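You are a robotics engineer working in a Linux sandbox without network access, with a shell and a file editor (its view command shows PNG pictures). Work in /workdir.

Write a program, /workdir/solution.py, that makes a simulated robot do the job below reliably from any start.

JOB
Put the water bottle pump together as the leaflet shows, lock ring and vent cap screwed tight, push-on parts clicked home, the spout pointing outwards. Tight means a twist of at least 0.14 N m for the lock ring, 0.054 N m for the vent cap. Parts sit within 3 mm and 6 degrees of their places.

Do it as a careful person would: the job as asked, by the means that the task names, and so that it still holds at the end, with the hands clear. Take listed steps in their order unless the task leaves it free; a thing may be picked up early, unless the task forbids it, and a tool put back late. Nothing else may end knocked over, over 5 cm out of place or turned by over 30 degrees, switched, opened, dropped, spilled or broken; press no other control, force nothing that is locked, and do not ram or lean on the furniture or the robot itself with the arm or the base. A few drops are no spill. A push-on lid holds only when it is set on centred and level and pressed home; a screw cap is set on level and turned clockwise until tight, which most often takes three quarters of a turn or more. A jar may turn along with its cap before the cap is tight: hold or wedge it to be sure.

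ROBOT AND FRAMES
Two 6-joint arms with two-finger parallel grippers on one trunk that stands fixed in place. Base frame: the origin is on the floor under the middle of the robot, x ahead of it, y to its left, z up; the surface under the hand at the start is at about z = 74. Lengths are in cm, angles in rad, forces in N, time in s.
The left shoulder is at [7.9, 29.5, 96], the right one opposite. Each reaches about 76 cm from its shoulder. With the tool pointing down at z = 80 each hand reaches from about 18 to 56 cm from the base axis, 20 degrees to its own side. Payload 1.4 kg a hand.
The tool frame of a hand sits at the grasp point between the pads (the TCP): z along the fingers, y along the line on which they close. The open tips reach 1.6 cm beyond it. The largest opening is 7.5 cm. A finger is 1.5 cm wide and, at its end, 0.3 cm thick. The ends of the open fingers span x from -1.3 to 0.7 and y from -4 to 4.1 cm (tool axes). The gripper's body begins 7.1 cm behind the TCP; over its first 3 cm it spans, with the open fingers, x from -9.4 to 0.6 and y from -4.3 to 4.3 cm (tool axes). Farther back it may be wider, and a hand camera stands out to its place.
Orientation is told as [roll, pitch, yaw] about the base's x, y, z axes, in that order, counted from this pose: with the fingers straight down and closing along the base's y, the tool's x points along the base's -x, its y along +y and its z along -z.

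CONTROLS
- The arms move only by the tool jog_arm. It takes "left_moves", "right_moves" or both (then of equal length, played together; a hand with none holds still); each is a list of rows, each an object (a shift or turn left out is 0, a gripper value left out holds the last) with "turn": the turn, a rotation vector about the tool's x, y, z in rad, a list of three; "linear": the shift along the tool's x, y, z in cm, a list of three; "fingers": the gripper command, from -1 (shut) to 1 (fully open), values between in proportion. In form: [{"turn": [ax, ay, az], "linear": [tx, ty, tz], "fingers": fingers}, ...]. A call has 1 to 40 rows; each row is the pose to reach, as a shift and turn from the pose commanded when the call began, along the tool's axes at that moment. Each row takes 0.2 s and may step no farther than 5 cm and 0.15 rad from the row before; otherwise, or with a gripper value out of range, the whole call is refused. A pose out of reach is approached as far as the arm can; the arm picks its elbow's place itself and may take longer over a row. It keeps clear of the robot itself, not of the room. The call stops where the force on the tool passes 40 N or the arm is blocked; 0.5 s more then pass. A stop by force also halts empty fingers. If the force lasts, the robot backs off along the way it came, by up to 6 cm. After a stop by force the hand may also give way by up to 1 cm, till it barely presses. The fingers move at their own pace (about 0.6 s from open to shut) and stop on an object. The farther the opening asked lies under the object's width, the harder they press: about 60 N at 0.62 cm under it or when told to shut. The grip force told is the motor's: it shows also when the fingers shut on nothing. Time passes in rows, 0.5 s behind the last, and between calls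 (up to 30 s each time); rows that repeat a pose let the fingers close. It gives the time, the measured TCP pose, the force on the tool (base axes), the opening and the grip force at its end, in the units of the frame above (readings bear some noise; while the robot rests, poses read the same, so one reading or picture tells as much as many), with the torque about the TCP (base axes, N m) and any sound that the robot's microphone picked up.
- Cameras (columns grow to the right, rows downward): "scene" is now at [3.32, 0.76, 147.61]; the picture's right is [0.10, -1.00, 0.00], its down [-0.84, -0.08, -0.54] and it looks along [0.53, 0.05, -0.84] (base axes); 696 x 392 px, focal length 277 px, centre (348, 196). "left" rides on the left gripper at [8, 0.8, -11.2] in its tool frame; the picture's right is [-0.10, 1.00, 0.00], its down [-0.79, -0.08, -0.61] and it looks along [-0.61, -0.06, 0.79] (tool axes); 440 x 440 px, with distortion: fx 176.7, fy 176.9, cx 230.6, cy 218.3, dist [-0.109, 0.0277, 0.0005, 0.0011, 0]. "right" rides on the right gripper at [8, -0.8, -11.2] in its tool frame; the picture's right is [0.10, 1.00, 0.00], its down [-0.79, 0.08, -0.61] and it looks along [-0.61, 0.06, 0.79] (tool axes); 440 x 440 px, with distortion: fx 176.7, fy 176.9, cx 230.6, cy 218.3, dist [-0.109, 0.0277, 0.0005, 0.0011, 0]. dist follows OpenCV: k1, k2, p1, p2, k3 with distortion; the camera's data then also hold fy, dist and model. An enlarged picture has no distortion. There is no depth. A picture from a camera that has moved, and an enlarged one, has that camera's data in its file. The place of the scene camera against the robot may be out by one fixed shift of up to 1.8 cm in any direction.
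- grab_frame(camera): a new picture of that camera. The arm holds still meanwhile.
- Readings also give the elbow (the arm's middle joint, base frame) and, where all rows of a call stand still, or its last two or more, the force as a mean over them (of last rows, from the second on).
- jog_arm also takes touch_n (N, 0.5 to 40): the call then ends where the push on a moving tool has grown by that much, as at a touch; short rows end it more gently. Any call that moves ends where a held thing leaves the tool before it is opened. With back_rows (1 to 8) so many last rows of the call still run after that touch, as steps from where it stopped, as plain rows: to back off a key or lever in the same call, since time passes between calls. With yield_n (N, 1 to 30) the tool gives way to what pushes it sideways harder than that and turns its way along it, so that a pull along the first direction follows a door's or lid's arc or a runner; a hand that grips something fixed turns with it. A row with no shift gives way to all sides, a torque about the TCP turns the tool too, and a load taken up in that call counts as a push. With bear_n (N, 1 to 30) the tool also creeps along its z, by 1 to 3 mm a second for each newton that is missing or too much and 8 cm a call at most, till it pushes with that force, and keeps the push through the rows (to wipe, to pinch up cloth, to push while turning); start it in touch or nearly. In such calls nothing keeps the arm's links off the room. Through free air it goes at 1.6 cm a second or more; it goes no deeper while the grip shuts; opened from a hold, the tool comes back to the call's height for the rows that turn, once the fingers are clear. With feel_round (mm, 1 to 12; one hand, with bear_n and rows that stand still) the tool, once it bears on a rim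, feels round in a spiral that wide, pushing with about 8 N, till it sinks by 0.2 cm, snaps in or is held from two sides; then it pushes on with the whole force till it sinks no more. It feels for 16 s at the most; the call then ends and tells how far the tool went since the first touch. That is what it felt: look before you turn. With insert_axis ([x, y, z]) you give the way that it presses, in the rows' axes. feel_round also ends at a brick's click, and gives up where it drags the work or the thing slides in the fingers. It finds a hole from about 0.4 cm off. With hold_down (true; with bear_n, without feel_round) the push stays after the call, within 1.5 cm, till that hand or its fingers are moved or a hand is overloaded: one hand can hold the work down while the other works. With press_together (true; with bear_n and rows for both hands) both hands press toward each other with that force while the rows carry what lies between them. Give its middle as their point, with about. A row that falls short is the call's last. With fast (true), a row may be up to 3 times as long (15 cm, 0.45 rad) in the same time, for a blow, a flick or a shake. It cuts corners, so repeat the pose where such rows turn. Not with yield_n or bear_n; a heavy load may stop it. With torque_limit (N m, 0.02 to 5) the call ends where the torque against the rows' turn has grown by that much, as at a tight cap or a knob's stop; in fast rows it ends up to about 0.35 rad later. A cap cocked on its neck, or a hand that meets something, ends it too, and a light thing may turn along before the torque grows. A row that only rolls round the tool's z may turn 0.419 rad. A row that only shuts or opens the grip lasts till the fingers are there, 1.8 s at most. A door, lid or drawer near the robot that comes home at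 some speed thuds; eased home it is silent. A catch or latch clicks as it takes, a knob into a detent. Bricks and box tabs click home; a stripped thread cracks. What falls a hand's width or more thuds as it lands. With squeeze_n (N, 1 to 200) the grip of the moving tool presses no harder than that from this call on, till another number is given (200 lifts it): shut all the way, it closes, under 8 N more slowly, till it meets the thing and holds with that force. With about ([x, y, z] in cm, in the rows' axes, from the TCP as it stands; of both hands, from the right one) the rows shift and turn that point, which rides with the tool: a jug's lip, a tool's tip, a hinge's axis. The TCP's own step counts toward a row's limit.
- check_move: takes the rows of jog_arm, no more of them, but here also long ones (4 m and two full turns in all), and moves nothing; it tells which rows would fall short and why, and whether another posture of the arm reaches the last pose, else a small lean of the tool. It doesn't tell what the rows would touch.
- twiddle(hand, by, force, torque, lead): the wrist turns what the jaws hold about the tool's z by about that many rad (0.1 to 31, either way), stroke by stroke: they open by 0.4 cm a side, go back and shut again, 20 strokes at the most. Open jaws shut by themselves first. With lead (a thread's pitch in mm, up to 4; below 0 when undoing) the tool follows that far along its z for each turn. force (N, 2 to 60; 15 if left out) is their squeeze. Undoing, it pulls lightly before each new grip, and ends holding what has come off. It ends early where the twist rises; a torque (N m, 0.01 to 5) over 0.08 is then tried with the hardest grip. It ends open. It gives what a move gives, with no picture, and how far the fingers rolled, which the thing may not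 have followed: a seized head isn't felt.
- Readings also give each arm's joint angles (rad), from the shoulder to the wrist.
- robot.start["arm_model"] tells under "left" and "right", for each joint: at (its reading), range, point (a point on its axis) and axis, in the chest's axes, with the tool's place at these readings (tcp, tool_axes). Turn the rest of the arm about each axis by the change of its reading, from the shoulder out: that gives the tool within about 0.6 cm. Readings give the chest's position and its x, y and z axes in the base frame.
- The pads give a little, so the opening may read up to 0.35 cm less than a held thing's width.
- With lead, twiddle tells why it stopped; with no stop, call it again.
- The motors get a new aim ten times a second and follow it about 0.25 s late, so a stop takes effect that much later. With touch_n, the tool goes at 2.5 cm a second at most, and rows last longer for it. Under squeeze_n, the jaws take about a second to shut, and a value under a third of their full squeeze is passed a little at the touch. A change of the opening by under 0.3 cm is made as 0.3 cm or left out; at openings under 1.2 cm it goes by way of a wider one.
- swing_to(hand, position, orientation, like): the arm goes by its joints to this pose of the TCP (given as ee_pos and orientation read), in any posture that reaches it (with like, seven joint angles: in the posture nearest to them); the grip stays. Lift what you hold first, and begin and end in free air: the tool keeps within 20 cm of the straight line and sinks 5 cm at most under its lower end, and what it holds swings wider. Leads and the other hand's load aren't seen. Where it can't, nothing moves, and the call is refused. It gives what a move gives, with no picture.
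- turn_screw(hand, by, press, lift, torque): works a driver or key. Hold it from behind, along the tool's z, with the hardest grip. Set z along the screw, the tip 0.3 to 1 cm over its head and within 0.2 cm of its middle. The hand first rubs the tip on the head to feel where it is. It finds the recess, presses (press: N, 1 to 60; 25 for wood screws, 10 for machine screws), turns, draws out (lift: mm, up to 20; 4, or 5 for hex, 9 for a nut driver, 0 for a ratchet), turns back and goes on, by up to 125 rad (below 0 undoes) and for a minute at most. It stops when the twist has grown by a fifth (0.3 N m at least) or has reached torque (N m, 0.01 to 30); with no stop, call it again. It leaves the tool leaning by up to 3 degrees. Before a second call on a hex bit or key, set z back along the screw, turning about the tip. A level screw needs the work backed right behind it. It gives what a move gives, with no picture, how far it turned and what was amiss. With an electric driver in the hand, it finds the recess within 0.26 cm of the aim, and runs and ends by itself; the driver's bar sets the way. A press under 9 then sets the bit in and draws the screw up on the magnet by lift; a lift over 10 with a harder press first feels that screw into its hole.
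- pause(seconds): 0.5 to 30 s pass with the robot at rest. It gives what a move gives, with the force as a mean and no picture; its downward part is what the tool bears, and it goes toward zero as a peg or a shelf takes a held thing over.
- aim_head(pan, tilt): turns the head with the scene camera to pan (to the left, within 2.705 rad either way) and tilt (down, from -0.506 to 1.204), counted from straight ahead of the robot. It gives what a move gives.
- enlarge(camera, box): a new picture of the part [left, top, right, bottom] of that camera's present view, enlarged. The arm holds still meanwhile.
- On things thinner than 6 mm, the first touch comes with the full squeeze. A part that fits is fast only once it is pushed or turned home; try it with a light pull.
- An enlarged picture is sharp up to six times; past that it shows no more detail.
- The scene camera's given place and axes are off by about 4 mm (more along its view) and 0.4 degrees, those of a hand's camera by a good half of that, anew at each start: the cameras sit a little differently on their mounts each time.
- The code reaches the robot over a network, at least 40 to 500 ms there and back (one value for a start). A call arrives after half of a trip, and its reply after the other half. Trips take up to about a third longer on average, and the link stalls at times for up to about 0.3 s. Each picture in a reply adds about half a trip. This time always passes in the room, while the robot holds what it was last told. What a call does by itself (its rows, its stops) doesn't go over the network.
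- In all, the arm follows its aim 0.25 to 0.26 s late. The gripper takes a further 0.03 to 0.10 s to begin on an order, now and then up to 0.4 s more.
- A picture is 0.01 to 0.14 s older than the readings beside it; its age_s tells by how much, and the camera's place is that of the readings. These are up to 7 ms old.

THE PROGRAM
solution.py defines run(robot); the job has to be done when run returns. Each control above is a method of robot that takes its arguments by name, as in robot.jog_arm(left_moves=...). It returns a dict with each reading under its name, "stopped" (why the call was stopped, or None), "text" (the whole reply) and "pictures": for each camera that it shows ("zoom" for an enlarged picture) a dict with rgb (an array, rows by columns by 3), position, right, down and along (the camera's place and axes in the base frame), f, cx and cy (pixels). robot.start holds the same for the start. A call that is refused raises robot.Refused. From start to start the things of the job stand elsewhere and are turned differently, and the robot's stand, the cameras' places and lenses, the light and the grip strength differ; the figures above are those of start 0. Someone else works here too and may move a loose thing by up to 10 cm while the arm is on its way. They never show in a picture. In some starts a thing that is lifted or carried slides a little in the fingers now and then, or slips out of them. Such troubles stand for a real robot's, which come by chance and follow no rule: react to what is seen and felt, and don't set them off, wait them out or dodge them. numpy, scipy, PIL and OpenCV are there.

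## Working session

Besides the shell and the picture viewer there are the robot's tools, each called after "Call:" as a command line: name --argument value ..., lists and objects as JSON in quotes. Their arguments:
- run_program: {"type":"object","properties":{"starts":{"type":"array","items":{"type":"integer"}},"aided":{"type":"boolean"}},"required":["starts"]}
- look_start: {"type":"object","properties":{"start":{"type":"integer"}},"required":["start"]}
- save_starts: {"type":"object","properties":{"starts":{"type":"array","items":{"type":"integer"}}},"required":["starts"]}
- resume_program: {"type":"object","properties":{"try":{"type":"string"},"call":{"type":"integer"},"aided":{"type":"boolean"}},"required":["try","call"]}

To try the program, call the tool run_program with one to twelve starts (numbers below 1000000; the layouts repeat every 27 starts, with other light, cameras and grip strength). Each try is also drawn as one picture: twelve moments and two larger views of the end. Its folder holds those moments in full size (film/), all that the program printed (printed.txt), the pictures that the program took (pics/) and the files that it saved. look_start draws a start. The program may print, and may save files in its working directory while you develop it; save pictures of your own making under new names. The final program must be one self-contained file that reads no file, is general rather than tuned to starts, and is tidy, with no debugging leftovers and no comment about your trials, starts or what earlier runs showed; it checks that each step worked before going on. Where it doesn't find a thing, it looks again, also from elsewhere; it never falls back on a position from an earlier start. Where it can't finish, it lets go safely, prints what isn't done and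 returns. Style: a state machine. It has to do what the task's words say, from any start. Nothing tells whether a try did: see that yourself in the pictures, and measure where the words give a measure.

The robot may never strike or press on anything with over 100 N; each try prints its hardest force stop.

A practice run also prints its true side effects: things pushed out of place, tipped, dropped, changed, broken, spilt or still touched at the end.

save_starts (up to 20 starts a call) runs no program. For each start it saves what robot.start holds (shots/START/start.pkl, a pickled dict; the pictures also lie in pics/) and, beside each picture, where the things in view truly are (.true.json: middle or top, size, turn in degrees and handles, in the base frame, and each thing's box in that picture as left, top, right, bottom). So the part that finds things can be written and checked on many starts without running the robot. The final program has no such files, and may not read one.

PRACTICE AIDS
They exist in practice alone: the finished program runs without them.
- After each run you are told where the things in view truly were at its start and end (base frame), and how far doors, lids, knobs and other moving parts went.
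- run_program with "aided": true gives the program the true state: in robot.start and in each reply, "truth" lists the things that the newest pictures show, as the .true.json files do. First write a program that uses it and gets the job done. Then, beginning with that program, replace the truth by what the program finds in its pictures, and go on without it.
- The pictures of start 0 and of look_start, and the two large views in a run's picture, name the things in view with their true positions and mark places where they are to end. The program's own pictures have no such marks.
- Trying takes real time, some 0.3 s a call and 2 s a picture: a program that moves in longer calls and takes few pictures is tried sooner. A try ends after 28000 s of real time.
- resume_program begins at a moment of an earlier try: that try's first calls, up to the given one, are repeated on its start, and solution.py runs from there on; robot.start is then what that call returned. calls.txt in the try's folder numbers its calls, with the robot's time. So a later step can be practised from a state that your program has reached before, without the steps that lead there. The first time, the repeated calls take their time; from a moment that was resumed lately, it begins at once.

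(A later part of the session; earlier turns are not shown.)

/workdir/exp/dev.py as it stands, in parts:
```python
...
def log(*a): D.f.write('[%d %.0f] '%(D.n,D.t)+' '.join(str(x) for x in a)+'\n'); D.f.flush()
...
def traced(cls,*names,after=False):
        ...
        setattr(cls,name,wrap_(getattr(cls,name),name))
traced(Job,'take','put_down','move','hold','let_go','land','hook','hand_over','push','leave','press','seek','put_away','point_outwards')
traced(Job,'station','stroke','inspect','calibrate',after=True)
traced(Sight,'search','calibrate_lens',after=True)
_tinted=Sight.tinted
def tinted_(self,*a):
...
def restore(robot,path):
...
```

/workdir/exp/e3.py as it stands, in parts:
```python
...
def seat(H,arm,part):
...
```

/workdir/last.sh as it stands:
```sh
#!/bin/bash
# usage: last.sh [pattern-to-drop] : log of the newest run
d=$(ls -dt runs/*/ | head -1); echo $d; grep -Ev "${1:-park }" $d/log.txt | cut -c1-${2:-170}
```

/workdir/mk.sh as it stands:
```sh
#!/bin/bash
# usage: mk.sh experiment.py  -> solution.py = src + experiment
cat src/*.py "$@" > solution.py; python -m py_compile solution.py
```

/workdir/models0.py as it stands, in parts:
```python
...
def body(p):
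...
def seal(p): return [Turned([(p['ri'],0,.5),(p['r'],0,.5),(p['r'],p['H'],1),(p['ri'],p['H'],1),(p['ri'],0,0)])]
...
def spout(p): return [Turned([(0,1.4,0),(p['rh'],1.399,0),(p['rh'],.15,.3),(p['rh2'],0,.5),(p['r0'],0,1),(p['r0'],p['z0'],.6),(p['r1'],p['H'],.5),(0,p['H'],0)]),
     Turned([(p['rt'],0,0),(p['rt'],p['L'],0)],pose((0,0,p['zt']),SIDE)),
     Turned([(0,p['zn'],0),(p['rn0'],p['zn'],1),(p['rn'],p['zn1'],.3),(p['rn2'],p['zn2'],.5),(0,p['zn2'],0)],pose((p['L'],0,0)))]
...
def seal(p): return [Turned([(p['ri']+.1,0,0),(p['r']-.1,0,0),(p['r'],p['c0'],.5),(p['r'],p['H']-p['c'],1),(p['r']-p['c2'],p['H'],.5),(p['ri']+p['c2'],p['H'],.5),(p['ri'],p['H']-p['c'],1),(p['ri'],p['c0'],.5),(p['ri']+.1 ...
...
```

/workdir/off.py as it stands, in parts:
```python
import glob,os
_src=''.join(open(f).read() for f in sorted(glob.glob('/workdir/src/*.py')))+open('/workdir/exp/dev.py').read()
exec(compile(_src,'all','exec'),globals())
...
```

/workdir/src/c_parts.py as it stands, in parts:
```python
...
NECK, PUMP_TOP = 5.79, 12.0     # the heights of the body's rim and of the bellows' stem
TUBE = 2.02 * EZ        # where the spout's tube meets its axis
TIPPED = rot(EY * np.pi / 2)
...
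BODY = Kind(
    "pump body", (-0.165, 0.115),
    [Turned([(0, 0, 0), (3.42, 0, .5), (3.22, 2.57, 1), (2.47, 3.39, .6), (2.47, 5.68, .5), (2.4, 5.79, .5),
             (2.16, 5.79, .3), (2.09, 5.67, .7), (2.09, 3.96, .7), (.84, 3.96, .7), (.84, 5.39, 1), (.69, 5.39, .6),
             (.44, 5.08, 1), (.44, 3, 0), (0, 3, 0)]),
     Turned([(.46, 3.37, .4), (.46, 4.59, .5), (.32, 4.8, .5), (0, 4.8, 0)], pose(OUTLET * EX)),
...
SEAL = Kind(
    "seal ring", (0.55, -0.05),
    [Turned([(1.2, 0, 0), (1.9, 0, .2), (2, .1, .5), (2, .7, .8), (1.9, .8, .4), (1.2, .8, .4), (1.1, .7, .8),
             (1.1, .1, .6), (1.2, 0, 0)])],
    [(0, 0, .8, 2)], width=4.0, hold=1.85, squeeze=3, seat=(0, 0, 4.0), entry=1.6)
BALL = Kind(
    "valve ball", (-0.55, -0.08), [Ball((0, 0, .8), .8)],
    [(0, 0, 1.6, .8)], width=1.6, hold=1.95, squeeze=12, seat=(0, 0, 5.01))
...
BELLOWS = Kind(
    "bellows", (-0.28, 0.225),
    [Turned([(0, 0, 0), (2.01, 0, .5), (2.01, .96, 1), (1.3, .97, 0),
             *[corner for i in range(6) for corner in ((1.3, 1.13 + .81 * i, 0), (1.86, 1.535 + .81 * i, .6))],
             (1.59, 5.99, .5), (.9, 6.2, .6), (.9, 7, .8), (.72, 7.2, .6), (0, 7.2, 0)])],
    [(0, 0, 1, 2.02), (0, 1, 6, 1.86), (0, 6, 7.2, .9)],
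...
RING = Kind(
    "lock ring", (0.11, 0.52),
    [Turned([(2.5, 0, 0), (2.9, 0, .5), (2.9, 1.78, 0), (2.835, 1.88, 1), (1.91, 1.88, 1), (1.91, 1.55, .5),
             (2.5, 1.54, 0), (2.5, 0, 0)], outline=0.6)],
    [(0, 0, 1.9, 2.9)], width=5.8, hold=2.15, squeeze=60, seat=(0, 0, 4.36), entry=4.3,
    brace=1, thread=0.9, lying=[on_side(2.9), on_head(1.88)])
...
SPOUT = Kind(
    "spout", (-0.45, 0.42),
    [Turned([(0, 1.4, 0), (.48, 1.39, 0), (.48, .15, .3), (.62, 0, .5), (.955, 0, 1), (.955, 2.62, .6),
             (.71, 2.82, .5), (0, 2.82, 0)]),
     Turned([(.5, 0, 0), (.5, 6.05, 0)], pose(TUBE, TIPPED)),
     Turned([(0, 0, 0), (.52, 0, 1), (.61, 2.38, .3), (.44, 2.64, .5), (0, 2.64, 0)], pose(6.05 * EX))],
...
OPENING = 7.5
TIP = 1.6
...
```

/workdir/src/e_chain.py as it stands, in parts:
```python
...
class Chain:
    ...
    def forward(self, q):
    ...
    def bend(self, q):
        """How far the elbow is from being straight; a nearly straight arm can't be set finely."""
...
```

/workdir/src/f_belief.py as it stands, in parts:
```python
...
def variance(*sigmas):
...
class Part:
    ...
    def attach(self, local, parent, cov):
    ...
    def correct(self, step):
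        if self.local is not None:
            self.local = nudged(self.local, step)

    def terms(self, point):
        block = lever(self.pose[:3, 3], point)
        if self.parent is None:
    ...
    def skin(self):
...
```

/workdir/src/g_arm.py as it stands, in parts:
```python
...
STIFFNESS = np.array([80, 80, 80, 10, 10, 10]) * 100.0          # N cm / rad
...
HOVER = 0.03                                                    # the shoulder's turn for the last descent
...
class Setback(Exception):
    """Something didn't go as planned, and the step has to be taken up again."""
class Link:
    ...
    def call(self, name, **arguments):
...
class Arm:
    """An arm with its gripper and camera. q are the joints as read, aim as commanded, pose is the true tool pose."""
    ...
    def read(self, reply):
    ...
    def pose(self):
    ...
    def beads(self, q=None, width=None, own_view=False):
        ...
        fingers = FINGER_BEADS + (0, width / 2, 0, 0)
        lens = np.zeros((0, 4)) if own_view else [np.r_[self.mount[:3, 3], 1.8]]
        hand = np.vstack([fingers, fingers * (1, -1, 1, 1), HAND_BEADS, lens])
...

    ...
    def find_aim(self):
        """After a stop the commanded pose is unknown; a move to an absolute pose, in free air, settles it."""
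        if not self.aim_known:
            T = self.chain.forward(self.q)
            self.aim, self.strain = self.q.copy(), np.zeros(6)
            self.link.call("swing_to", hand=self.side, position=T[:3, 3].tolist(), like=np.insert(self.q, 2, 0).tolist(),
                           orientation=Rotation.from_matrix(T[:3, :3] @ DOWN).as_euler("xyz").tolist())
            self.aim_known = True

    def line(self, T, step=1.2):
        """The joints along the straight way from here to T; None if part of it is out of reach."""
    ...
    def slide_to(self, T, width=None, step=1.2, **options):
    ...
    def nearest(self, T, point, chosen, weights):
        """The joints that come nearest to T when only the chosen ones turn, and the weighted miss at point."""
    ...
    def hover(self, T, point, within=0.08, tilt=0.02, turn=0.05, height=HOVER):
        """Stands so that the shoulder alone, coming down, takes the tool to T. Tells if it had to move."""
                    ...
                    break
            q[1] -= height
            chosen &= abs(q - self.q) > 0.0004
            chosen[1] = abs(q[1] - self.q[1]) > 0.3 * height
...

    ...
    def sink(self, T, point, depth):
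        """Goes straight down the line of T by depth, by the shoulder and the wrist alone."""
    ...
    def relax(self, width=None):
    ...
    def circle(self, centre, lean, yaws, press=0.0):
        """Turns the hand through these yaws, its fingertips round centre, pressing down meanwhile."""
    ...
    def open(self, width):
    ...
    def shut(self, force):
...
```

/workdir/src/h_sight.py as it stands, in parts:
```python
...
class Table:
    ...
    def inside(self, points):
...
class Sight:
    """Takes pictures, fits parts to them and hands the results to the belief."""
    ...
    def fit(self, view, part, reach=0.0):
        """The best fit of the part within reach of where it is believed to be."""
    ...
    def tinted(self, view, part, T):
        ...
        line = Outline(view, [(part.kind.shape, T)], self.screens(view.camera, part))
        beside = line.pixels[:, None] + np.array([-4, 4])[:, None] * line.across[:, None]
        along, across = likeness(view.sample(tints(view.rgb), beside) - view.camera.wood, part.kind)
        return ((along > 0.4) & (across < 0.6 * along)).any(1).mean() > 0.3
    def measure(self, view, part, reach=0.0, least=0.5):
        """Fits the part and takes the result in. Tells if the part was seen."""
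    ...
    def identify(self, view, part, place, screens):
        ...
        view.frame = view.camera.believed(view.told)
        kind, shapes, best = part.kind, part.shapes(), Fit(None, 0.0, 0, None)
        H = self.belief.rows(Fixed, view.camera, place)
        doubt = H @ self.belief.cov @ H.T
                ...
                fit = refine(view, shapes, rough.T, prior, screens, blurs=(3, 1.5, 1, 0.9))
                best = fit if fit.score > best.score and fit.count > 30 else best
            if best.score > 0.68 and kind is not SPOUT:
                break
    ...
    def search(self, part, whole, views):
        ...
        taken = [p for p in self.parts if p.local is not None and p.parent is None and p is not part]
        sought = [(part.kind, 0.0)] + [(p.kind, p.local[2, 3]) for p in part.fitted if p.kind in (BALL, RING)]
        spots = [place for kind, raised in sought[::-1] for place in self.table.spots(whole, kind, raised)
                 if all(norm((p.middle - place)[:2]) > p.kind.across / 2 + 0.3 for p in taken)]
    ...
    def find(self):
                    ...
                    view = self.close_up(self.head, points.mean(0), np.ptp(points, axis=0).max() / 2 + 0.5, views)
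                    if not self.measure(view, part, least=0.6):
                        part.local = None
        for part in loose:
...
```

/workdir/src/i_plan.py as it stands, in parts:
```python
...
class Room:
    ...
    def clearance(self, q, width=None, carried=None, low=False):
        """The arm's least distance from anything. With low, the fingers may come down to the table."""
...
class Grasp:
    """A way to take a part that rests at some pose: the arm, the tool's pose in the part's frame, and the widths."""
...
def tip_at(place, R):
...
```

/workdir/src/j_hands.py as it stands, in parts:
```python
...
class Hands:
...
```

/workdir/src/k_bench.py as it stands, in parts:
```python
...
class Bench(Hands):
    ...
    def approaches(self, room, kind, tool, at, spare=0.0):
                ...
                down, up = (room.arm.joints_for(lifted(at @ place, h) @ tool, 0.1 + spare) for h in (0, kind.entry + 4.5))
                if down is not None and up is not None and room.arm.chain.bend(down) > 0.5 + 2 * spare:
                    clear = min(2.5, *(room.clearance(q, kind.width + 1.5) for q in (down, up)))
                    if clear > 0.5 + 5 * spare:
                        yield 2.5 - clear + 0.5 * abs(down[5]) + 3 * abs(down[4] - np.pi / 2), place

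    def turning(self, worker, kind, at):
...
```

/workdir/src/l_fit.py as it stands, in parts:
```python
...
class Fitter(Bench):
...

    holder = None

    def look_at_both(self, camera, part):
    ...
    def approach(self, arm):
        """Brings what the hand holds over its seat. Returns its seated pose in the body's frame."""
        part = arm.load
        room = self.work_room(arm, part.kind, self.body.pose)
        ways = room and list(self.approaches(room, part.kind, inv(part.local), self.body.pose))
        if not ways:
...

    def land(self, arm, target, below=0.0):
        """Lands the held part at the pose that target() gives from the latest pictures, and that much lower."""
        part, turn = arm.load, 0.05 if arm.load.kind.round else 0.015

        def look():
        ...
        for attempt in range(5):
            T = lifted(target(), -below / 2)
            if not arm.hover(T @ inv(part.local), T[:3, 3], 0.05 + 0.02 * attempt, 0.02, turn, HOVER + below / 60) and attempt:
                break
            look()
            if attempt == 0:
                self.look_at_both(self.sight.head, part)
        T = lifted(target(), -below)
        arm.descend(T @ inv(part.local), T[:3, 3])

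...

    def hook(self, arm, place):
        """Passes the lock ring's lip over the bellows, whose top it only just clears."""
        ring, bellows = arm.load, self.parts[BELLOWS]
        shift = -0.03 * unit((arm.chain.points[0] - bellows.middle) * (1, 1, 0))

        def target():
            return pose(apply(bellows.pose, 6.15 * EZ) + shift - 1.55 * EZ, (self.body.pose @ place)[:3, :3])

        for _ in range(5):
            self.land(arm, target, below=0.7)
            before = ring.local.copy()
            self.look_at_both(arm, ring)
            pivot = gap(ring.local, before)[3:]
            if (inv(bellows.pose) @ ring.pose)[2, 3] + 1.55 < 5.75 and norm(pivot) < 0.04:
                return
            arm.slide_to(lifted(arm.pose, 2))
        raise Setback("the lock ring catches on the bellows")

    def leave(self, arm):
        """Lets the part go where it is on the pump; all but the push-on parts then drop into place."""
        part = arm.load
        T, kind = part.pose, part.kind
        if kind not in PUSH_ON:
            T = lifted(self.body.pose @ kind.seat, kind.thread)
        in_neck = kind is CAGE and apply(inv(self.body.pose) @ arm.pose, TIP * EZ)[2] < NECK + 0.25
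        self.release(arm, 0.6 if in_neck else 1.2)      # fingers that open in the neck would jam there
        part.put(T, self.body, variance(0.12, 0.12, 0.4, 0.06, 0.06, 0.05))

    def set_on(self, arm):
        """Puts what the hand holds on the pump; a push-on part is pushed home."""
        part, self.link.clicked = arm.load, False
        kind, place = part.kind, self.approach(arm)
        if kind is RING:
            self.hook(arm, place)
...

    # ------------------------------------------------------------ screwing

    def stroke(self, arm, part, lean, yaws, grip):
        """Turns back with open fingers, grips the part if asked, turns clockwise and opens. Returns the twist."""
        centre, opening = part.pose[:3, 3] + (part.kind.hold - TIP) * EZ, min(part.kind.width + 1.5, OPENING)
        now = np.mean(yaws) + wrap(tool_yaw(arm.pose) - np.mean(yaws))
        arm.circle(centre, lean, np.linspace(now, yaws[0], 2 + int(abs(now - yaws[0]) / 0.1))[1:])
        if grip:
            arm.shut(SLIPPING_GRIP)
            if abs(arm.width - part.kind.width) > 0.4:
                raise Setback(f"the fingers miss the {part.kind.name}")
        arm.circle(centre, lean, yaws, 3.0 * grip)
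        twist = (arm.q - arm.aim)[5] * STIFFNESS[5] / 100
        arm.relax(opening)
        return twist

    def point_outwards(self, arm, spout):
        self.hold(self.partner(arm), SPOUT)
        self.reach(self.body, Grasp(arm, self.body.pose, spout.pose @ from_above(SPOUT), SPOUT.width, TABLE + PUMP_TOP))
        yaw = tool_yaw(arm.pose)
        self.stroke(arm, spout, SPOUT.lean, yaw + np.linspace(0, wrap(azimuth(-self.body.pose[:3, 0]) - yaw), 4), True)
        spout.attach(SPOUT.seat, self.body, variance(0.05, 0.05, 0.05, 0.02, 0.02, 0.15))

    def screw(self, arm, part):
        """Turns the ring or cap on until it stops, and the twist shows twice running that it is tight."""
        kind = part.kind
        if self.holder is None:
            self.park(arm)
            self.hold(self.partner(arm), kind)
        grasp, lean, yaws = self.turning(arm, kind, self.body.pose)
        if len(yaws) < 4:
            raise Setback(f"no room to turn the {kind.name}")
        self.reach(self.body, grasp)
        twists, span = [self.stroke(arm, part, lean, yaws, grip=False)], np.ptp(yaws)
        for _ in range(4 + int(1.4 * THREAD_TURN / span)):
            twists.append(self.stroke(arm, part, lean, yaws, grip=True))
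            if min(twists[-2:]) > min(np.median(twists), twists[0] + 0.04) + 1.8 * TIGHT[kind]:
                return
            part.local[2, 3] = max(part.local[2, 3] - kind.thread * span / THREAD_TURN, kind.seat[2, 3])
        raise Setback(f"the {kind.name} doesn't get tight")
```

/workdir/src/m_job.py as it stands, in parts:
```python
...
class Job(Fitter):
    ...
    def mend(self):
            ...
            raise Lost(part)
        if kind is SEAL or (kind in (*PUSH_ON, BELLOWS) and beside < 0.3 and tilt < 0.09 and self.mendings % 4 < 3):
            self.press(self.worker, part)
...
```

```bash
cd /workdir && cat > tmp/p1.py <<'E'
from sub import sub
# camera housing
sub('src/g_arm.py','''[np.r_[self.mount[:3, 3], 1.8]]''','''[np.r_[apply(self.mount, -1.2 * EZ), 2.8]]''')
# hover guard, inverted elbow
sub('src/g_arm.py','''            q[1] -= height
            chosen &=''','''            if abs(q - self.q).max() > 0.35 or self.chain.room(q) < 0.02 or self.chain.bend(q) < 0.15:
                raise Setback(f"the {self.side} arm can't be set there")
            q[1] -= height
            chosen &=''')
sub('src/g_arm.py','''        if not self.aim_known:
            T = self.chain.forward(self.q)
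            self.aim, self.strain = self.q.copy(), np.zeros(6)
            self.link.call("swing_to", hand=self.side, position=T[:3, 3].tolist(), like=np.insert(self.q, 2, 0).tolist(),
                           orientation=Rotation.from_matrix(T[:3, :3] @ DOWN).as_euler("xyz").tolist())
''','''        if not self.aim_known or self.chain.bend(self.q) < 0:
            self.aim, self.strain = self.q.copy(), np.zeros(6)
            self.aim[1:4] += max(0.3 - self.chain.bend(self.q), 0) * np.array([-0.6, 1, -0.4])
            T = self.chain.forward(self.aim)
            self.link.call("swing_to", hand=self.side, position=T[:3, 3].tolist(),
                           orientation=Rotation.from_matrix(T[:3, :3] @ DOWN).as_euler("xyz").tolist(),
                           like=np.insert(self.aim, 2, 0).tolist())
''')
# the ball has no orientation
sub('src/f_belief.py','''        if self.local is not None:
            self.local = nudged(self.local, step)
''','''        if self.local is not None:
            if self.kind is BALL:       # only its middle matters
                step = np.r_[step[:3] + cross(step[3:], self.local[:3, :3] @ BALL.middle), 0, 0, 0]
            self.local = nudged(self.local, step)
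''')
sub('src/k_bench.py','''                if down is not None and up is not None and room.arm.chain.bend(down) > 0.5 + 2 * spare:
                    clear = min(2.5, *(room.clearance(q, kind.width + 1.5) for q in (down, up)))
                    if clear > 0.5 + 5 * spare:
                        yield 2.5 - clear + 0.5 * abs(down[5]) + 3 * abs(down[4] - np.pi / 2), place
''','''                bend = 0 if down is None or up is None else room.arm.chain.bend(down)
                if bend > 0.6 + 2 * spare:
                    clear = min(2.5, *(room.clearance(q, kind.width + 1.5) for q in (down, up)))
                    if clear > 0.5 + 5 * spare:
                        awkward = 0.5 * abs(down[5]) + 3 * abs(down[4] - np.pi / 2) + 6 * max(0.9 - bend, 0)
                        yield 2.5 - clear + awkward, place
''')
# colour gate
sub('src/h_sight.py','''        beside = line.pixels[:, None] + np.array([-4, 4])[:, None] * line.across[:, None]
''','''        deep = 0.3 * view.f / norm(T[:3, 3] - view.eye)
        beside = line.pixels[:, None] + np.array([-deep, -4, 4, deep])[:, None] * line.across[:, None]
''')
# search with whatever is on the part, and only when it is wholly in view
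sub('src/h_sight.py','''        kind, shapes, best = part.kind, part.shapes(), Fit(None, 0.0, 0, None)
''','''        kind, best = part.kind, Fit(None, 0.0, 0, None)
        shapes = [(kind.shape, np.eye(4))] + [(p.kind.shape, p.local) for p in self.parts if p.parent is part]
''')
sub('src/h_sight.py','''                best = fit if fit.score > best.score and fit.count > 30 else best
''','''                in_view = view.inside(view.project(apply(fit.T, part.skin()))).mean() > 0.9
                best = fit if fit.score > best.score and fit.count > 30 and in_view else best
''')
sub('src/h_sight.py','''        sought = [(part.kind, 0.0)] + [(p.kind, p.local[2, 3]) for p in part.fitted if p.kind in (BALL, RING)]
''','''        marks = [p for p in self.parts if p.parent is part and p.kind in (BALL, RING)]
        sought = [(part.kind, 0.0)] + [(p.kind, p.local[2, 3]) for p in marks]
''')
sub('src/h_sight.py','''self.measure(view, part, least=0.6):
                        part.local = None''','''self.measure(view, part, least=0.53 if part.kind is BODY else 0.6):
                        part.local = None''')
# landing
sub('src/l_fit.py','''        part, turn = arm.load, 0.05 if arm.load.kind.round else 0.015
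''','''        part = arm.load
        tilt, turn = (0.2, 0.2) if part.kind is BALL else (0.02, 0.05 if part.kind.round else 0.015)
''')
sub('src/l_fit.py','''    def land(self, arm, target, below=0.0):
        """Lands the held part at the pose that target() gives from the latest pictures, and that much lower."""''','''    def land(self, arm, target):
        """Lands the held part at the pose that target() gives from the latest pictures."""''')
sub('src/l_fit.py','''            T = lifted(target(), -below / 2)
            if not arm.hover(T @ inv(part.local), T[:3, 3], 0.05 + 0.02 * attempt, 0.02, turn, HOVER + below / 60) and attempt:
                break
''','''            T = target()
            if not arm.hover(T @ inv(part.local), T[:3, 3], 0.05 + 0.02 * attempt, tilt, turn) and attempt:
                break
''')
sub('src/l_fit.py','''        T = lifted(target(), -below)
''','''        T = target()
''')
s=open('src/l_fit.py').read()
a=s.index('    def hook('); b=s.index('    def leave(')
s=s[:a]+'''    def hook(self, arm, place):
        """Passes the lock ring's lip over the bellows, which it only just clears.

        The tilted ring dips its low edge beside the bellows' top, is drawn against it, and levels about that edge."""
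        ring, bellows = arm.load, self.parts[BELLOWS]
        side = arm.chain.axes[0, 2] * unit(cross(EZ, bellows.middle - arm.chain.points[0]))

        def edge(past, depth):
            return apply(bellows.pose, BELLOWS_TOP * EZ) + (past - LIP_RADIUS) * side - depth * EZ

        def target(tilt, past, depth):
            level = (self.body.pose @ place)[:3, :3]
            R = rot(tilt * cross(side, EZ)) @ level
            return pose(edge(past, depth) - R @ level.T @ (LIP * EZ - LIP_RADIUS * side), R)

        def joints(tilt, past, depth, *moving):
            return arm.nearest(target(tilt, past, depth) @ inv(ring.local), edge(past, depth), np.isin(range(6), moving),
                               np.array([1, 1, 0.3, 5, 5, 0]))[0]

        for _ in range(4):
            self.land(arm, lambda: target(0.22, -0.35, 0.22))
            arm.follow([joints(0.22, past, 0.22, 0) for past in (-0.15, 0.05, 0.25, 0.35)]
                       + [joints(tilt, min(0.35, 6 * tilt), 0.4, 0, 3, 4) for tilt in np.linspace(0.2, 0, 11)])
            T = target(0, 0, 0.9)
            arm.sink(T @ inv(ring.local), T[:3, 3], 0.6)
            before = ring.local.copy()
            self.look_at_both(arm, ring)
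            if (inv(bellows.pose) @ ring.pose)[2, 3] + LIP < BELLOWS_TOP - 0.45 and norm(gap(ring.local, before)[3:]) < 0.05:
                return
            arm.slide_to(lifted(arm.pose, 2.5))
        raise Setback("the lock ring catches on the bellows")

'''+s[b:]
a=s.index('    def stroke('); 
s=s[:a]+'''    def stroke(self, arm, part, lean, yaws, grip):
        """Turns back with open fingers, grips the part if asked, turns clockwise and opens. Returns the twist."""
        centre, opening = part.pose[:3, 3] + (part.kind.hold - TIP) * EZ, min(part.kind.width + 1.5, OPENING)
        now = np.mean(yaws) + wrap(tool_yaw(arm.pose) - np.mean(yaws))
        arm.circle(centre, lean, np.linspace(now, yaws[0], 2 + int(abs(now - yaws[0]) / 0.1))[1:])
        if grip:
            arm.shut(SLIPPING_GRIP)
            if abs(arm.width - part.kind.width) > 0.4:
                raise Setback(f"the fingers miss the {part.kind.name}")
        start = tool_yaw(arm.pose)
        arm.circle(centre, lean, [*yaws, *[yaws[-1]] * 3], 3.0 * grip)
        twist = abs(arm.q - arm.aim)[5] * STIFFNESS[5] / 100
        self.turned += grip * wrap(start - tool_yaw(arm.pose))
        arm.relax(opening)
        return twist

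    def point_outwards(self, arm, spout):
        self.hold(self.partner(arm), SPOUT)
        self.reach(self.body, Grasp(arm, self.body.pose, spout.pose @ from_above(SPOUT), SPOUT.width, TABLE + PUMP_TOP))
        yaw = tool_yaw(arm.pose)
        self.stroke(arm, spout, SPOUT.lean, yaw + np.linspace(0, wrap(azimuth(-self.body.pose[:3, 0]) - yaw), 4), True)
        spout.attach(SPOUT.seat, self.body, variance(0.05, 0.05, 0.05, 0.02, 0.02, 0.15))

    def screw(self, arm, part):
        """Turns the ring or cap down its thread, until the twist shows stroke after stroke that it is tight."""
        kind = part.kind
        if self.holder is None:
            self.park(arm)
            self.hold(self.partner(arm), kind)
        grasp, lean, yaws = self.turning(arm, kind, self.body.pose)
        if len(yaws) < 4:
            raise Setback(f"no room to turn the {kind.name}")
        self.reach(self.body, grasp)
        twists = [self.stroke(arm, part, lean, yaws, grip=False) for _ in range(2)]
        while len(twists) < 6 or self.turned < 1.35 * THREAD_TURN:
            twists.append(self.stroke(arm, part, lean, yaws, grip=True))
            part.local[2, 3] = kind.seat[2, 3] + kind.thread * max(1 - self.turned / THREAD_TURN, 0)
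            running = 2 if kind is RING else 3
            if len(twists) > 4 and self.turned > THREAD_TURN:
                if min(twists[-running:]) > np.median(twists[:-running]) + 1.5 * TIGHT[kind]:
                    return
'''
s=s.replace('''    holder = None
''','''    holder = None       # the arm that holds the pump
    turned = 0.0        # how far the part that was set on last has been turned
''')
s=s.replace('''        part, self.link.clicked = arm.load, False
''','''        part, self.link.clicked, self.turned = arm.load, False, 0.0
''')
s=s.replace('''    # ------------------------------------------------------------ screwing
''','''    def centre(self, arm, seal):
        """Shuts the fingers lightly on a seal that hangs on the neck's rim, so that it drops in when they open."""
        at, T = self.body.pose, inv(self.body.pose) @ seal.pose
        overhang = azimuth(at[:3, :3] @ (T[:3, 3] - 2 * T[:3, 2]))
        hands = [tip_at(apply(at, (NECK + 0.2) * EZ), tool_axes(overhang + t))
                 for off in (0, 0.3, -0.3, 0.6, -0.6, 1, -1) for t in (off + np.pi / 2, off - np.pi / 2)]
        room = self.room(arm, [self.body])
        for hand in hands:
            grasp = Grasp(arm, at, hand, SEAL.width + 0.6, TABLE + NECK + 1)
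            if standing(room, grasp, hand) is not None:
                self.reach(self.body, grasp)
                arm.shut(SEAL.squeeze)
                arm.open(grasp.opening)
                seal.attach(SEAL.seat, self.body, variance(0.12, 0.12, 0.6, 0.08, 0.08, 0.1))
                return
        raise Setback("the seal ring can't be reached")

    # ------------------------------------------------------------ screwing
''')
open('src/l_fit.py','w').write(s)
sub('src/c_parts.py','''TUBE = 2.02''','''BELLOWS_TOP = 6.0               # the height of the bellows' shoulder
LIP, LIP_RADIUS = 1.55, 1.91    # the height and the inner radius of the lock ring's lip
TUBE = 2.02''')
sub('src/m_job.py','''        if kind is SEAL or (''','''        if kind is SEAL and above > 0.9:
            self.centre(self.worker, part)
            return self.check
        if kind is SEAL or (''')
sub('exp/dev.py',"'point_outwards')","'point_outwards','centre')")
sub('exp/dev.py',"traced(Job,'station','stroke',","traced(Job,'station',")
sub('exp/dev.py',"_tinted=Sight.tinted","""_stroke=Job.stroke
def stroke_(self,*a,**k):
    r=_stroke(self,*a,**k); log(' stroke %.2f@%.1f'%(r,self.turned)); return r
Job.stroke=stroke_
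_tinted=Sight.tinted""")
E
PYTHONPATH=. python tmp/p1.py && cat > exp/e20.py <<'E'
def main(robot):
    H=restore(robot,'/workdir/runs/032_start2/cp/388_fit.pkl')
    arm=H.worker; ring=arm.load; bellows=H.parts[BELLOWS]
    place=H.approach(arm)
    fol=Arm.follow
    def follow(self,path,*a,**k):
        fol(self,path,*a,**k)
        if len(path)==15: log('   levelled',(inv(bellows.pose)@ring.pose)[:3,3],np.degrees(angle_between(ring.pose[:3,2],EZ)),'F',self.wrench.round(),'dq',((path[-1]-path[0])*1000).round(),'miss',((self.q-path[-1])*1000).round())
    Arm.follow=follow
    for i in range(5):
        try:
            H.hook(arm,place)
        except Setback as e: log('SETBACK',e)
        log('HOOKED',(inv(bellows.pose)@ring.pose)[:3,3],np.degrees(angle_between(ring.pose[:3,2],EZ)),'body',H.body.pose[:3,3],'F',arm.wrench.round())
        if i<4: arm.slide_to(lifted(arm.pose,3.5))
    H.lower(arm,place,1.4); H.leave(arm); H.inspect(arm,ring); log(H.off_seat(ring))
E
./mk.sh exp/dev.py exp/e20.py
```

```text
(no output)
```

Call:
resume_program --try "032_start2" --call 388

```text
start 2: the program ran to its end; ended at 693 s after 116 calls; force stops 0; side effects: none; picture: runs/033_start2/film.png
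truly, at the start (base frame, cm): pump body middle [59.3, -0.4, 76.9], turned 102.0 degrees; seal ring middle [55.3, 11.7, 74.4], turned -98.0 degrees; valve ball middle [54.3, 23.1, 75.2], turned -122.0 degrees; bellows middle [46.8, 14.8, 77.6], turned 107.0 degrees; valve cage middle [51.2, 32.0, 75.3], turned -119.0 degrees; lock ring middle [63.9, 14.5, 74.9], turned 25.0 degrees; vent cap middle [49.9, -2.4, 74.8], turned -100.0 degrees; riser pipe middle [58.4, -19.9, 74.8], turned -77.0 degrees; spout middle [36.7, 16.2, 74.8], turned -124.0 degrees; press top middle [40.3, -17.3, 75.0], turned 116.0 degrees; new lamp disc middle [42.0, -45.0, 74.9], turned -90.0 degrees; small dish middle [54.3, 23.1, 74.5], turned -122.0 degrees; frosted lens middle [52.0, -42.0, 74.8], turned -90.0 degrees; spot lamp base middle [49.0, -60.0, 76.9], turned -90.0 degrees; burnt lamp disc middle [38.0, -70.0, 74.9], turned -90.0 degrees; reflector middle [60.0, -48.0, 75.2], turned -90.0 degrees
truly, at the end (base frame, cm): pump body middle [39.4, -5.5, 76.9], turned 116.0 degrees; valve ball middle [39.4, -5.6, 79.8], turned -165.0 degrees; bellows middle [39.4, -5.6, 82.4], turned 76.0 degrees; valve cage middle [39.4, -5.6, 80.1], turned -92.0 degrees; lock ring middle [39.4, -5.6, 80.2], turned 44.0 degrees; vent cap middle [49.9, -2.4, 74.8], turned -100.0 degrees; riser pipe middle [58.4, -19.9, 74.8], turned -77.0 degrees; spout middle [36.7, 16.2, 74.8], turned -124.0 degrees; press top middle [40.3, -17.3, 75.0], turned 116.0 degrees; small dish middle [54.3, 23.1, 74.5], turned -122.0 degrees; frosted lens middle [52.0, -42.0, 74.8], turned -90.0 degrees; leaflet middle [82.3, 7.6, 87.3], turned -91.0 degrees
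```

```bash
cd /workdir; ./last.sh 'xxxx' 170 | grep -v 'fit#.* s ' | head -120
```

```text
runs/033_start2/
[389 552]  hook right 
[389 552]  land right 
[390 552]   fit#1 r pump body 0.66 525 [ 0.03  0.04 -0.04] [ 0.2 -0.5 -0. ]
[391 552]   fit#2 r lock ring 0.75 535 [ 0.09 -0.    0.04] [-0.1 -0.4 -0. ]
[393 557]   hover r 1 calls; miss [-0.03  0.04  0.  ] [ 0.1 -0.4 -0.7] up 30 lag [ 7 27  4 -2 13 13]
[394 557]   fit#3 r pump body 0.66 576 [0.05 0.04 0.  ] [ 0.4 -0.4  0.3]
[395 557]   fit#4 r lock ring 0.78 534 [-0.2  -0.14  0.07] [-0.4  0.3  0.1]
[399 563]   hover r 2 calls; miss [-0.03 -0.06  0.02] [ 0.4 -0.1 -0.8] up 27 lag [ 6 26  3 -1 12 12]
[400 563]   fit#7 r pump body 0.70 584 [ 0.01  0.04 -0.06] [ 0.4 -0.4  0.2]
[401 563]   fit#8 r lock ring 0.77 539 [-0.03 -0.08  0.03] [0.1 0.1 0. ]
[401 563]   hover r 0 calls; miss [-0.03 -0.03  0.01] [ 0.4 -0.2 -0.6] up 27 lag [ 6 26  3 -1 12 12]
[403 566]   descend [-0.17 -0.07 -0.33 -0.76  0.62  0.63] F [-4. -3.  4.  8. -1.  8.]
[404 569]    levelled [0.09 0.04 3.83] 1.6397844493894265 F [-4. -3.  0.  7. 10.  5.] dq [ 92.   0.   0.  -6. 212.   0.] miss [ 1.  5. -0. -9. -3.  1.]
[406 570]   fit#9 r pump body 0.57 464 [-0.02 -0.03 -0.03] [0.1 0.2 0.3]
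[407 570]   fit#10 r lock ring 0.73 454 [-0.01  0.02  0.03] [ 0.1 -0.  -0. ]
[407 570] HOOKED [ 0.12 -0.24  3.76] 1.0009017700597163 body [39.85 -6.17 73.99] F [-3. -3.  1.  3. 16.  2.]
[408 573]  hook right 
[408 573]  land right 
[409 573]   fit#11 r pump body 0.62 555 [ 0.01 -0.01  0.02] [ 0.7 -0.4  0.2]
[410 573]   fit#12 r lock ring 0.77 540 [-0.23 -0.15  0.11] [-0.3  0.4 -0. ]
[413 580]   hover r 2 calls; miss [-0.04  0.04  0.  ] [ 0.5 -0.3 -0.8] up 37 lag [ 7 25  7 -2  8  9]
[414 580]   fit#13 r pump body 0.66 586 [ 0.02  0.08 -0.04] [ 0.3 -0.3  0. ]
[415 580]   fit#14 r lock ring 0.78 521 [ 0.21  0.17 -0.06] [ 0.4 -0.3 -0.1]
[418 584]   hover r 1 calls; miss [-0.03 -0.06  0.02] [ 0.3 -0.4 -0.7] up 33 lag [ 7 23  7  0  9 10]
[419 584]   fit#17 r pump body 0.66 595 [ 0.08  0.05 -0.06] [ 0.5 -0.5  0.1]
[420 584]   fit#18 r lock ring 0.79 531 [-0.04 -0.08  0.01] [-0.2  0.   0. ]
[420 584]   hover r 0 calls; miss [ 0.01 -0.03  0.  ] [ 0.4 -0.4 -0.8] up 33 lag [ 7 23  7  0  9 10]
[422 586]   descend [-0.07  0.06  0.1  -0.48  0.47  0.96] F [ 1. -1.  3.  3.  7.  4.]
[423 590]    levelled [0.14 0.28 4.21] 2.239916171822828 F [-1. -2.  1.  6.  5.  8.] dq [ 90.   0.   0.   1. 209.   0.] miss [ 3.  4.  5. -4. -3. -1.]
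[425 591]   fit#19 r pump body 0.69 415 [-0.03 -0.04  0.03] [-0.8  0.1 -0.1]
[426 591]   fit#20 r lock ring 0.76 453 [0.03 0.04 0.02] [ 0.1 -0.1 -0. ]
[426 591] HOOKED [ 0.14 -0.    3.82] 1.7836954916338068 body [39.85 -6.17 73.99] F [-1. -3.  2. -1. 16.  3.]
[427 593]  hook right 
[427 593]  land right 
[428 593]   fit#21 r pump body 0.64 509 [-0.   -0.03  0.01] [ 0.4 -0.2  0.2]
[429 593]   fit#22 r lock ring 0.77 540 [-0.19 -0.14  0.09] [-0.2  0.4 -0. ]
[434 605]   hover r 4 calls; miss [-0.01 -0.04  0.01] [-0.3  0.6 -0. ] up 24 lag [ 5 18 -7 -2  9 10]
[435 605]   fit#23 r pump body 0.68 563 [ 0.03  0.07 -0.05] [ 0.6 -0.4  0.1]
[436 605]   fit#24 r lock ring 0.78 525 [0.19 0.08 0.03] [ 0.2 -0.3 -0.1]
[439 608]   hover r 1 calls; miss [ 0.07 -0.02 -0.02] [-0.1  0.4  0.1] up 24 lag [ 5 19 -8 -2  9 10]
[440 608]   fit#27 r pump body 0.69 553 [ 0.03  0.08 -0.07] [ 0.6 -0.4  0. ]
[441 608]   fit#28 r lock ring 0.77 527 [-0.01 -0.01  0.01] [-0.1  0.   0. ]
[441 608]   hover r 0 calls; miss [ 0.08 -0.   -0.02] [-0.   0.4  0.1] up 24 lag [ 5 19 -8 -2  9 10]
[443 611]   descend [-0.1   0.04  0.   -0.01 -0.34 -0.16] F [-4. -2.  1.  4.  5.  6.]
[444 615]    levelled [-0.05  0.05  4.15] 0.9288588585782629 F [-5. -6.  0.  5.  8.  5.] dq [ 90.   0.   0.  -2. 211.   0.] miss [-4.  5.  1. -7. -9. -3.]
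[446 616]   fit#29 r pump body 0.67 447 [ 0.02 -0.04  0.02] [-0.6 -0.  -0.1]
[447 616]   fit#30 r lock ring 0.76 394 [-0.03  0.   -0.05] [ 0. -0.  0.]
[447 616] HOOKED [ 0.07 -0.11  3.75] 0.5428723492007422 body [39.85 -6.18 73.99] F [-5. -4. -0.  2. 14.  6.]
[448 618]  hook right 
[448 618]  land right 
[449 618]   fit#31 r pump body 0.66 517 [ 0.01 -0.02  0.01] [ 0.5 -0.3  0.1]
[450 618]   fit#32 r lock ring 0.77 531 [-0.14 -0.07  0.09] [-0.1  0.1 -0. ]
[458 637]   hover r 7 calls; miss [ 0.01 -0.03  0.  ] [ 0.1 -0.   0.1] up 25 lag [ 5 17  3  0  9  7]
[459 637]   fit#33 r pump body 0.68 558 [ 0.08  0.15 -0.06] [ 0.7 -0.4  0. ]
[460 637]   fit#34 r lock ring 0.78 519 [ 0.13  0.08 -0.08] [0.2 0.  0. ]
[463 640]   hover r 1 calls; miss [ 0.02 -0.07  0.01] [ 0.1 -0.2  0.3] up 21 lag [ 5 17  1  0 10  7]
[464 640]   fit#37 r pump body 0.67 558 [ 0.02  0.06 -0.07] [ 0.6 -0.4  0. ]
[465 640]   fit#38 r lock ring 0.78 532 [-0.   -0.04  0.03] [-0.1  0.   0. ]
[465 640]   hover r 0 calls; miss [ 0.01 -0.06  0.01] [ 0.1 -0.2  0.3] up 21 lag [ 5 17  1  0 10  7]
[466 642]   descend [-0.07  0.05  0.   -0.26  0.4  -0.27] F [-5. -4.  0. 11.  1.  2.]
[467 646]    levelled [0.04 0.02 4.24] 1.2647642433255646 F [-4. -3.  1.  7. 10.  1.] dq [ 92.   0.   0.  -0. 214.   0.] miss [-1.  2.  1. -8. -4. -1.]
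[469 647]   fit#39 r pump body 0.72 391 [ 0.03  0.01 -0.05] [ 0.5 -0.3  0. ]
[470 647]   fit#40 r lock ring 0.84 426 [-0.    0.01  0.01] [ 0.  -0.1 -0. ]
[470 647] HOOKED [-0.04  0.16  3.78] 1.806348194223541 body [39.85 -6.18 73.99] F [-4. -4.  0.  5. 13.  7.]
[471 649]  hook right 
[471 649]  land right 
[472 649]   fit#41 r pump body 0.64 486 [-0.05 -0.02  0.  ] [ 0.4 -0.3  0.1]
[473 649]   fit#42 r lock ring 0.76 540 [-0.22 -0.14  0.09] [-0.2  0.3 -0. ]
[478 661]   hover r 4 calls; miss [ 0.01 -0.03  0.  ] [-0.3  0.1 -0.2] up 27 lag [ 5 21  1 -4 13 12]
[479 661]   fit#43 r pump body 0.65 569 [ 0.08  0.08 -0.06] [ 0.7 -0.5  0. ]
[480 661]   fit#44 r lock ring 0.78 520 [ 0.22  0.11 -0.03] [ 0.3 -0.3 -0. ]
[488 676]   hover r 6 calls; miss [ 0.02 -0.08  0.01] [-0.3 -0.1 -0. ] up 22 lag [ 4 17  1 -2 11  9]
[489 676]   fit#47 r pump body 0.68 563 [ 0.01  0.07 -0.07] [ 0.6 -0.4  0. ]
[490 676]   fit#48 r lock ring 0.77 532 [-0.02 -0.02  0.03] [-0.1 -0.  -0. ]
[490 676]   hover r 0 calls; miss [ 0.02 -0.07  0.01] [-0.2 -0.  -0. ] up 22 lag [ 4 17  1 -2 11  9]
[491 678]   descend [-0.09  0.08 -0.04  0.23  0.19  0.15] F [-5. -4.  1.  8.  2. 10.]
[492 682]    levelled [0.03 0.13 4.25] 0.9620644614696169 F [-2. -2.  2. 10.  9.  9.] dq [ 94.   0.   0.   0. 219.   0.] miss [ 1. -1.  5. -5. -1.  0.]
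[494 683]   fit#49 r pump body 0.70 419 [ 0.04  0.04 -0.05] [ 0.5 -0.3  0.1]
[495 683]   fit#50 r lock ring 0.75 446 [-0.    0.02 -0.01] [ 0.  -0.1 -0. ]
[495 683] HOOKED [-0.03  0.    3.76] 1.0293694125820634 body [39.86 -6.18 73.99] F [-4. -3.  2. -1. 14.  5.]
[498 688]  leave right
[500 689]   fit#51 r pump body 0.77 377 [-0.02 -0.   -0.03] [ 0.2 -0.1  0.1]
[501 689]   fit#52 r lock ring 0.80 350 [-0.02 -0.05  0.07] [-0.2  0.7  0. ]
[503 692]   fit#53 r pump body 0.70 451 [ 0.01 -0.05  0.09] [ 0.2 -0.2 -0. ]
[504 692]   fit#54 r lock ring 0.83 288 [-0.   -0.04  0.16] [ 0.3 -0.1 -0. ]
[504 692]  inspect right lock ring -> True
[504 692] (0.053118026100441945, np.float64(0.9877399602055874), 0.012392574215052864)
[504 692] real 123 s
```

```bash
cd /workdir && cat > exp/e21.py <<'E'
def main(robot):
    H=restore(robot,'/workdir/runs/032_start3/cp/135_mend.pkl')
    s=H.mend
    for i in range(6):
        s=s()
        if s.__name__=='advance': break
E
./mk.sh exp/dev.py exp/e21.py; cat ps.sh; (./ps.sh 0 > tmp/ps0.out 2>&1 &)
```

```text
#!/bin/bash
# usage: ps.sh seed
export OMP_NUM_THREADS=1 OPENBLAS_NUM_THREADS=1
timeout 560 python plansim.py $1 0 1 2 3 4 5 6 7 8 9 > tmp/ps_a$1.txt 2>&1 &
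timeout 560 python plansim.py $1 10 11 12 13 14 15 16 17 18 19 > tmp/ps_b$1.txt 2>&1; wait
cat tmp/ps_a$1.txt tmp/ps_b$1.txt | grep -v '^ *$' | uniq | cut -c1-520
```

Call:
resume_program --try "032_start3" --call 135

```text
start 3: the program ran to its end; ended at 204 s after 15 calls; force stops 0; side effects: none; picture: runs/034_start3/film.png
truly, at the start (base frame, cm): pump body middle [57.2, -11.5, 76.9], turned -100.0 degrees; seal ring middle [57.4, 22.6, 74.4], turned -174.0 degrees; valve ball middle [52.2, 9.3, 75.2], turned -110.0 degrees; bellows middle [47.0, -2.7, 77.6], turned -46.0 degrees; valve cage middle [41.3, 25.8, 75.3], turned -157.0 degrees; lock ring middle [39.9, 15.4, 74.9], turned 31.0 degrees; vent cap middle [50.7, -22.8, 74.8], turned 163.0 degrees; riser pipe middle [60.3, -22.4, 74.8], turned -171.0 degrees; spout middle [37.9, -19.3, 74.8], turned 53.0 degrees; press top middle [65.5, 7.8, 75.0], turned 9.0 degrees; small dish middle [52.2, 9.3, 74.5], turned -110.0 degrees
truly, at the end (base frame, cm): pump body middle [38.1, -6.1, 76.9], turned 131.0 degrees; seal ring middle [38.1, -6.3, 78.4], turned 105.0 degrees; valve ball middle [52.2, 9.3, 75.2], turned -110.0 degrees; bellows middle [47.0, -2.7, 77.6], turned -46.0 degrees; valve cage middle [41.3, 25.8, 75.3], turned -157.0 degrees; lock ring middle [39.9, 15.4, 74.9], turned 31.0 degrees; vent cap middle [50.7, -22.8, 74.8], turned 163.0 degrees; riser pipe middle [60.3, -22.4, 74.8], turned -171.0 degrees; spout middle [37.9, -19.3, 74.8], turned 53.0 degrees; press top middle [65.5, 7.8, 75.0], turned 9.0 degrees; small dish middle [52.2, 9.3, 74.5], turned -110.0 degrees; new lamp disc middle [42.0, -55.0, 74.9], turned -90.0 degrees; frosted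 lens middle [52.0, -52.0, 74.8], turned -90.0 degrees; leaflet middle [81.6, -6.3, 87.3], turned -91.0 degrees
```

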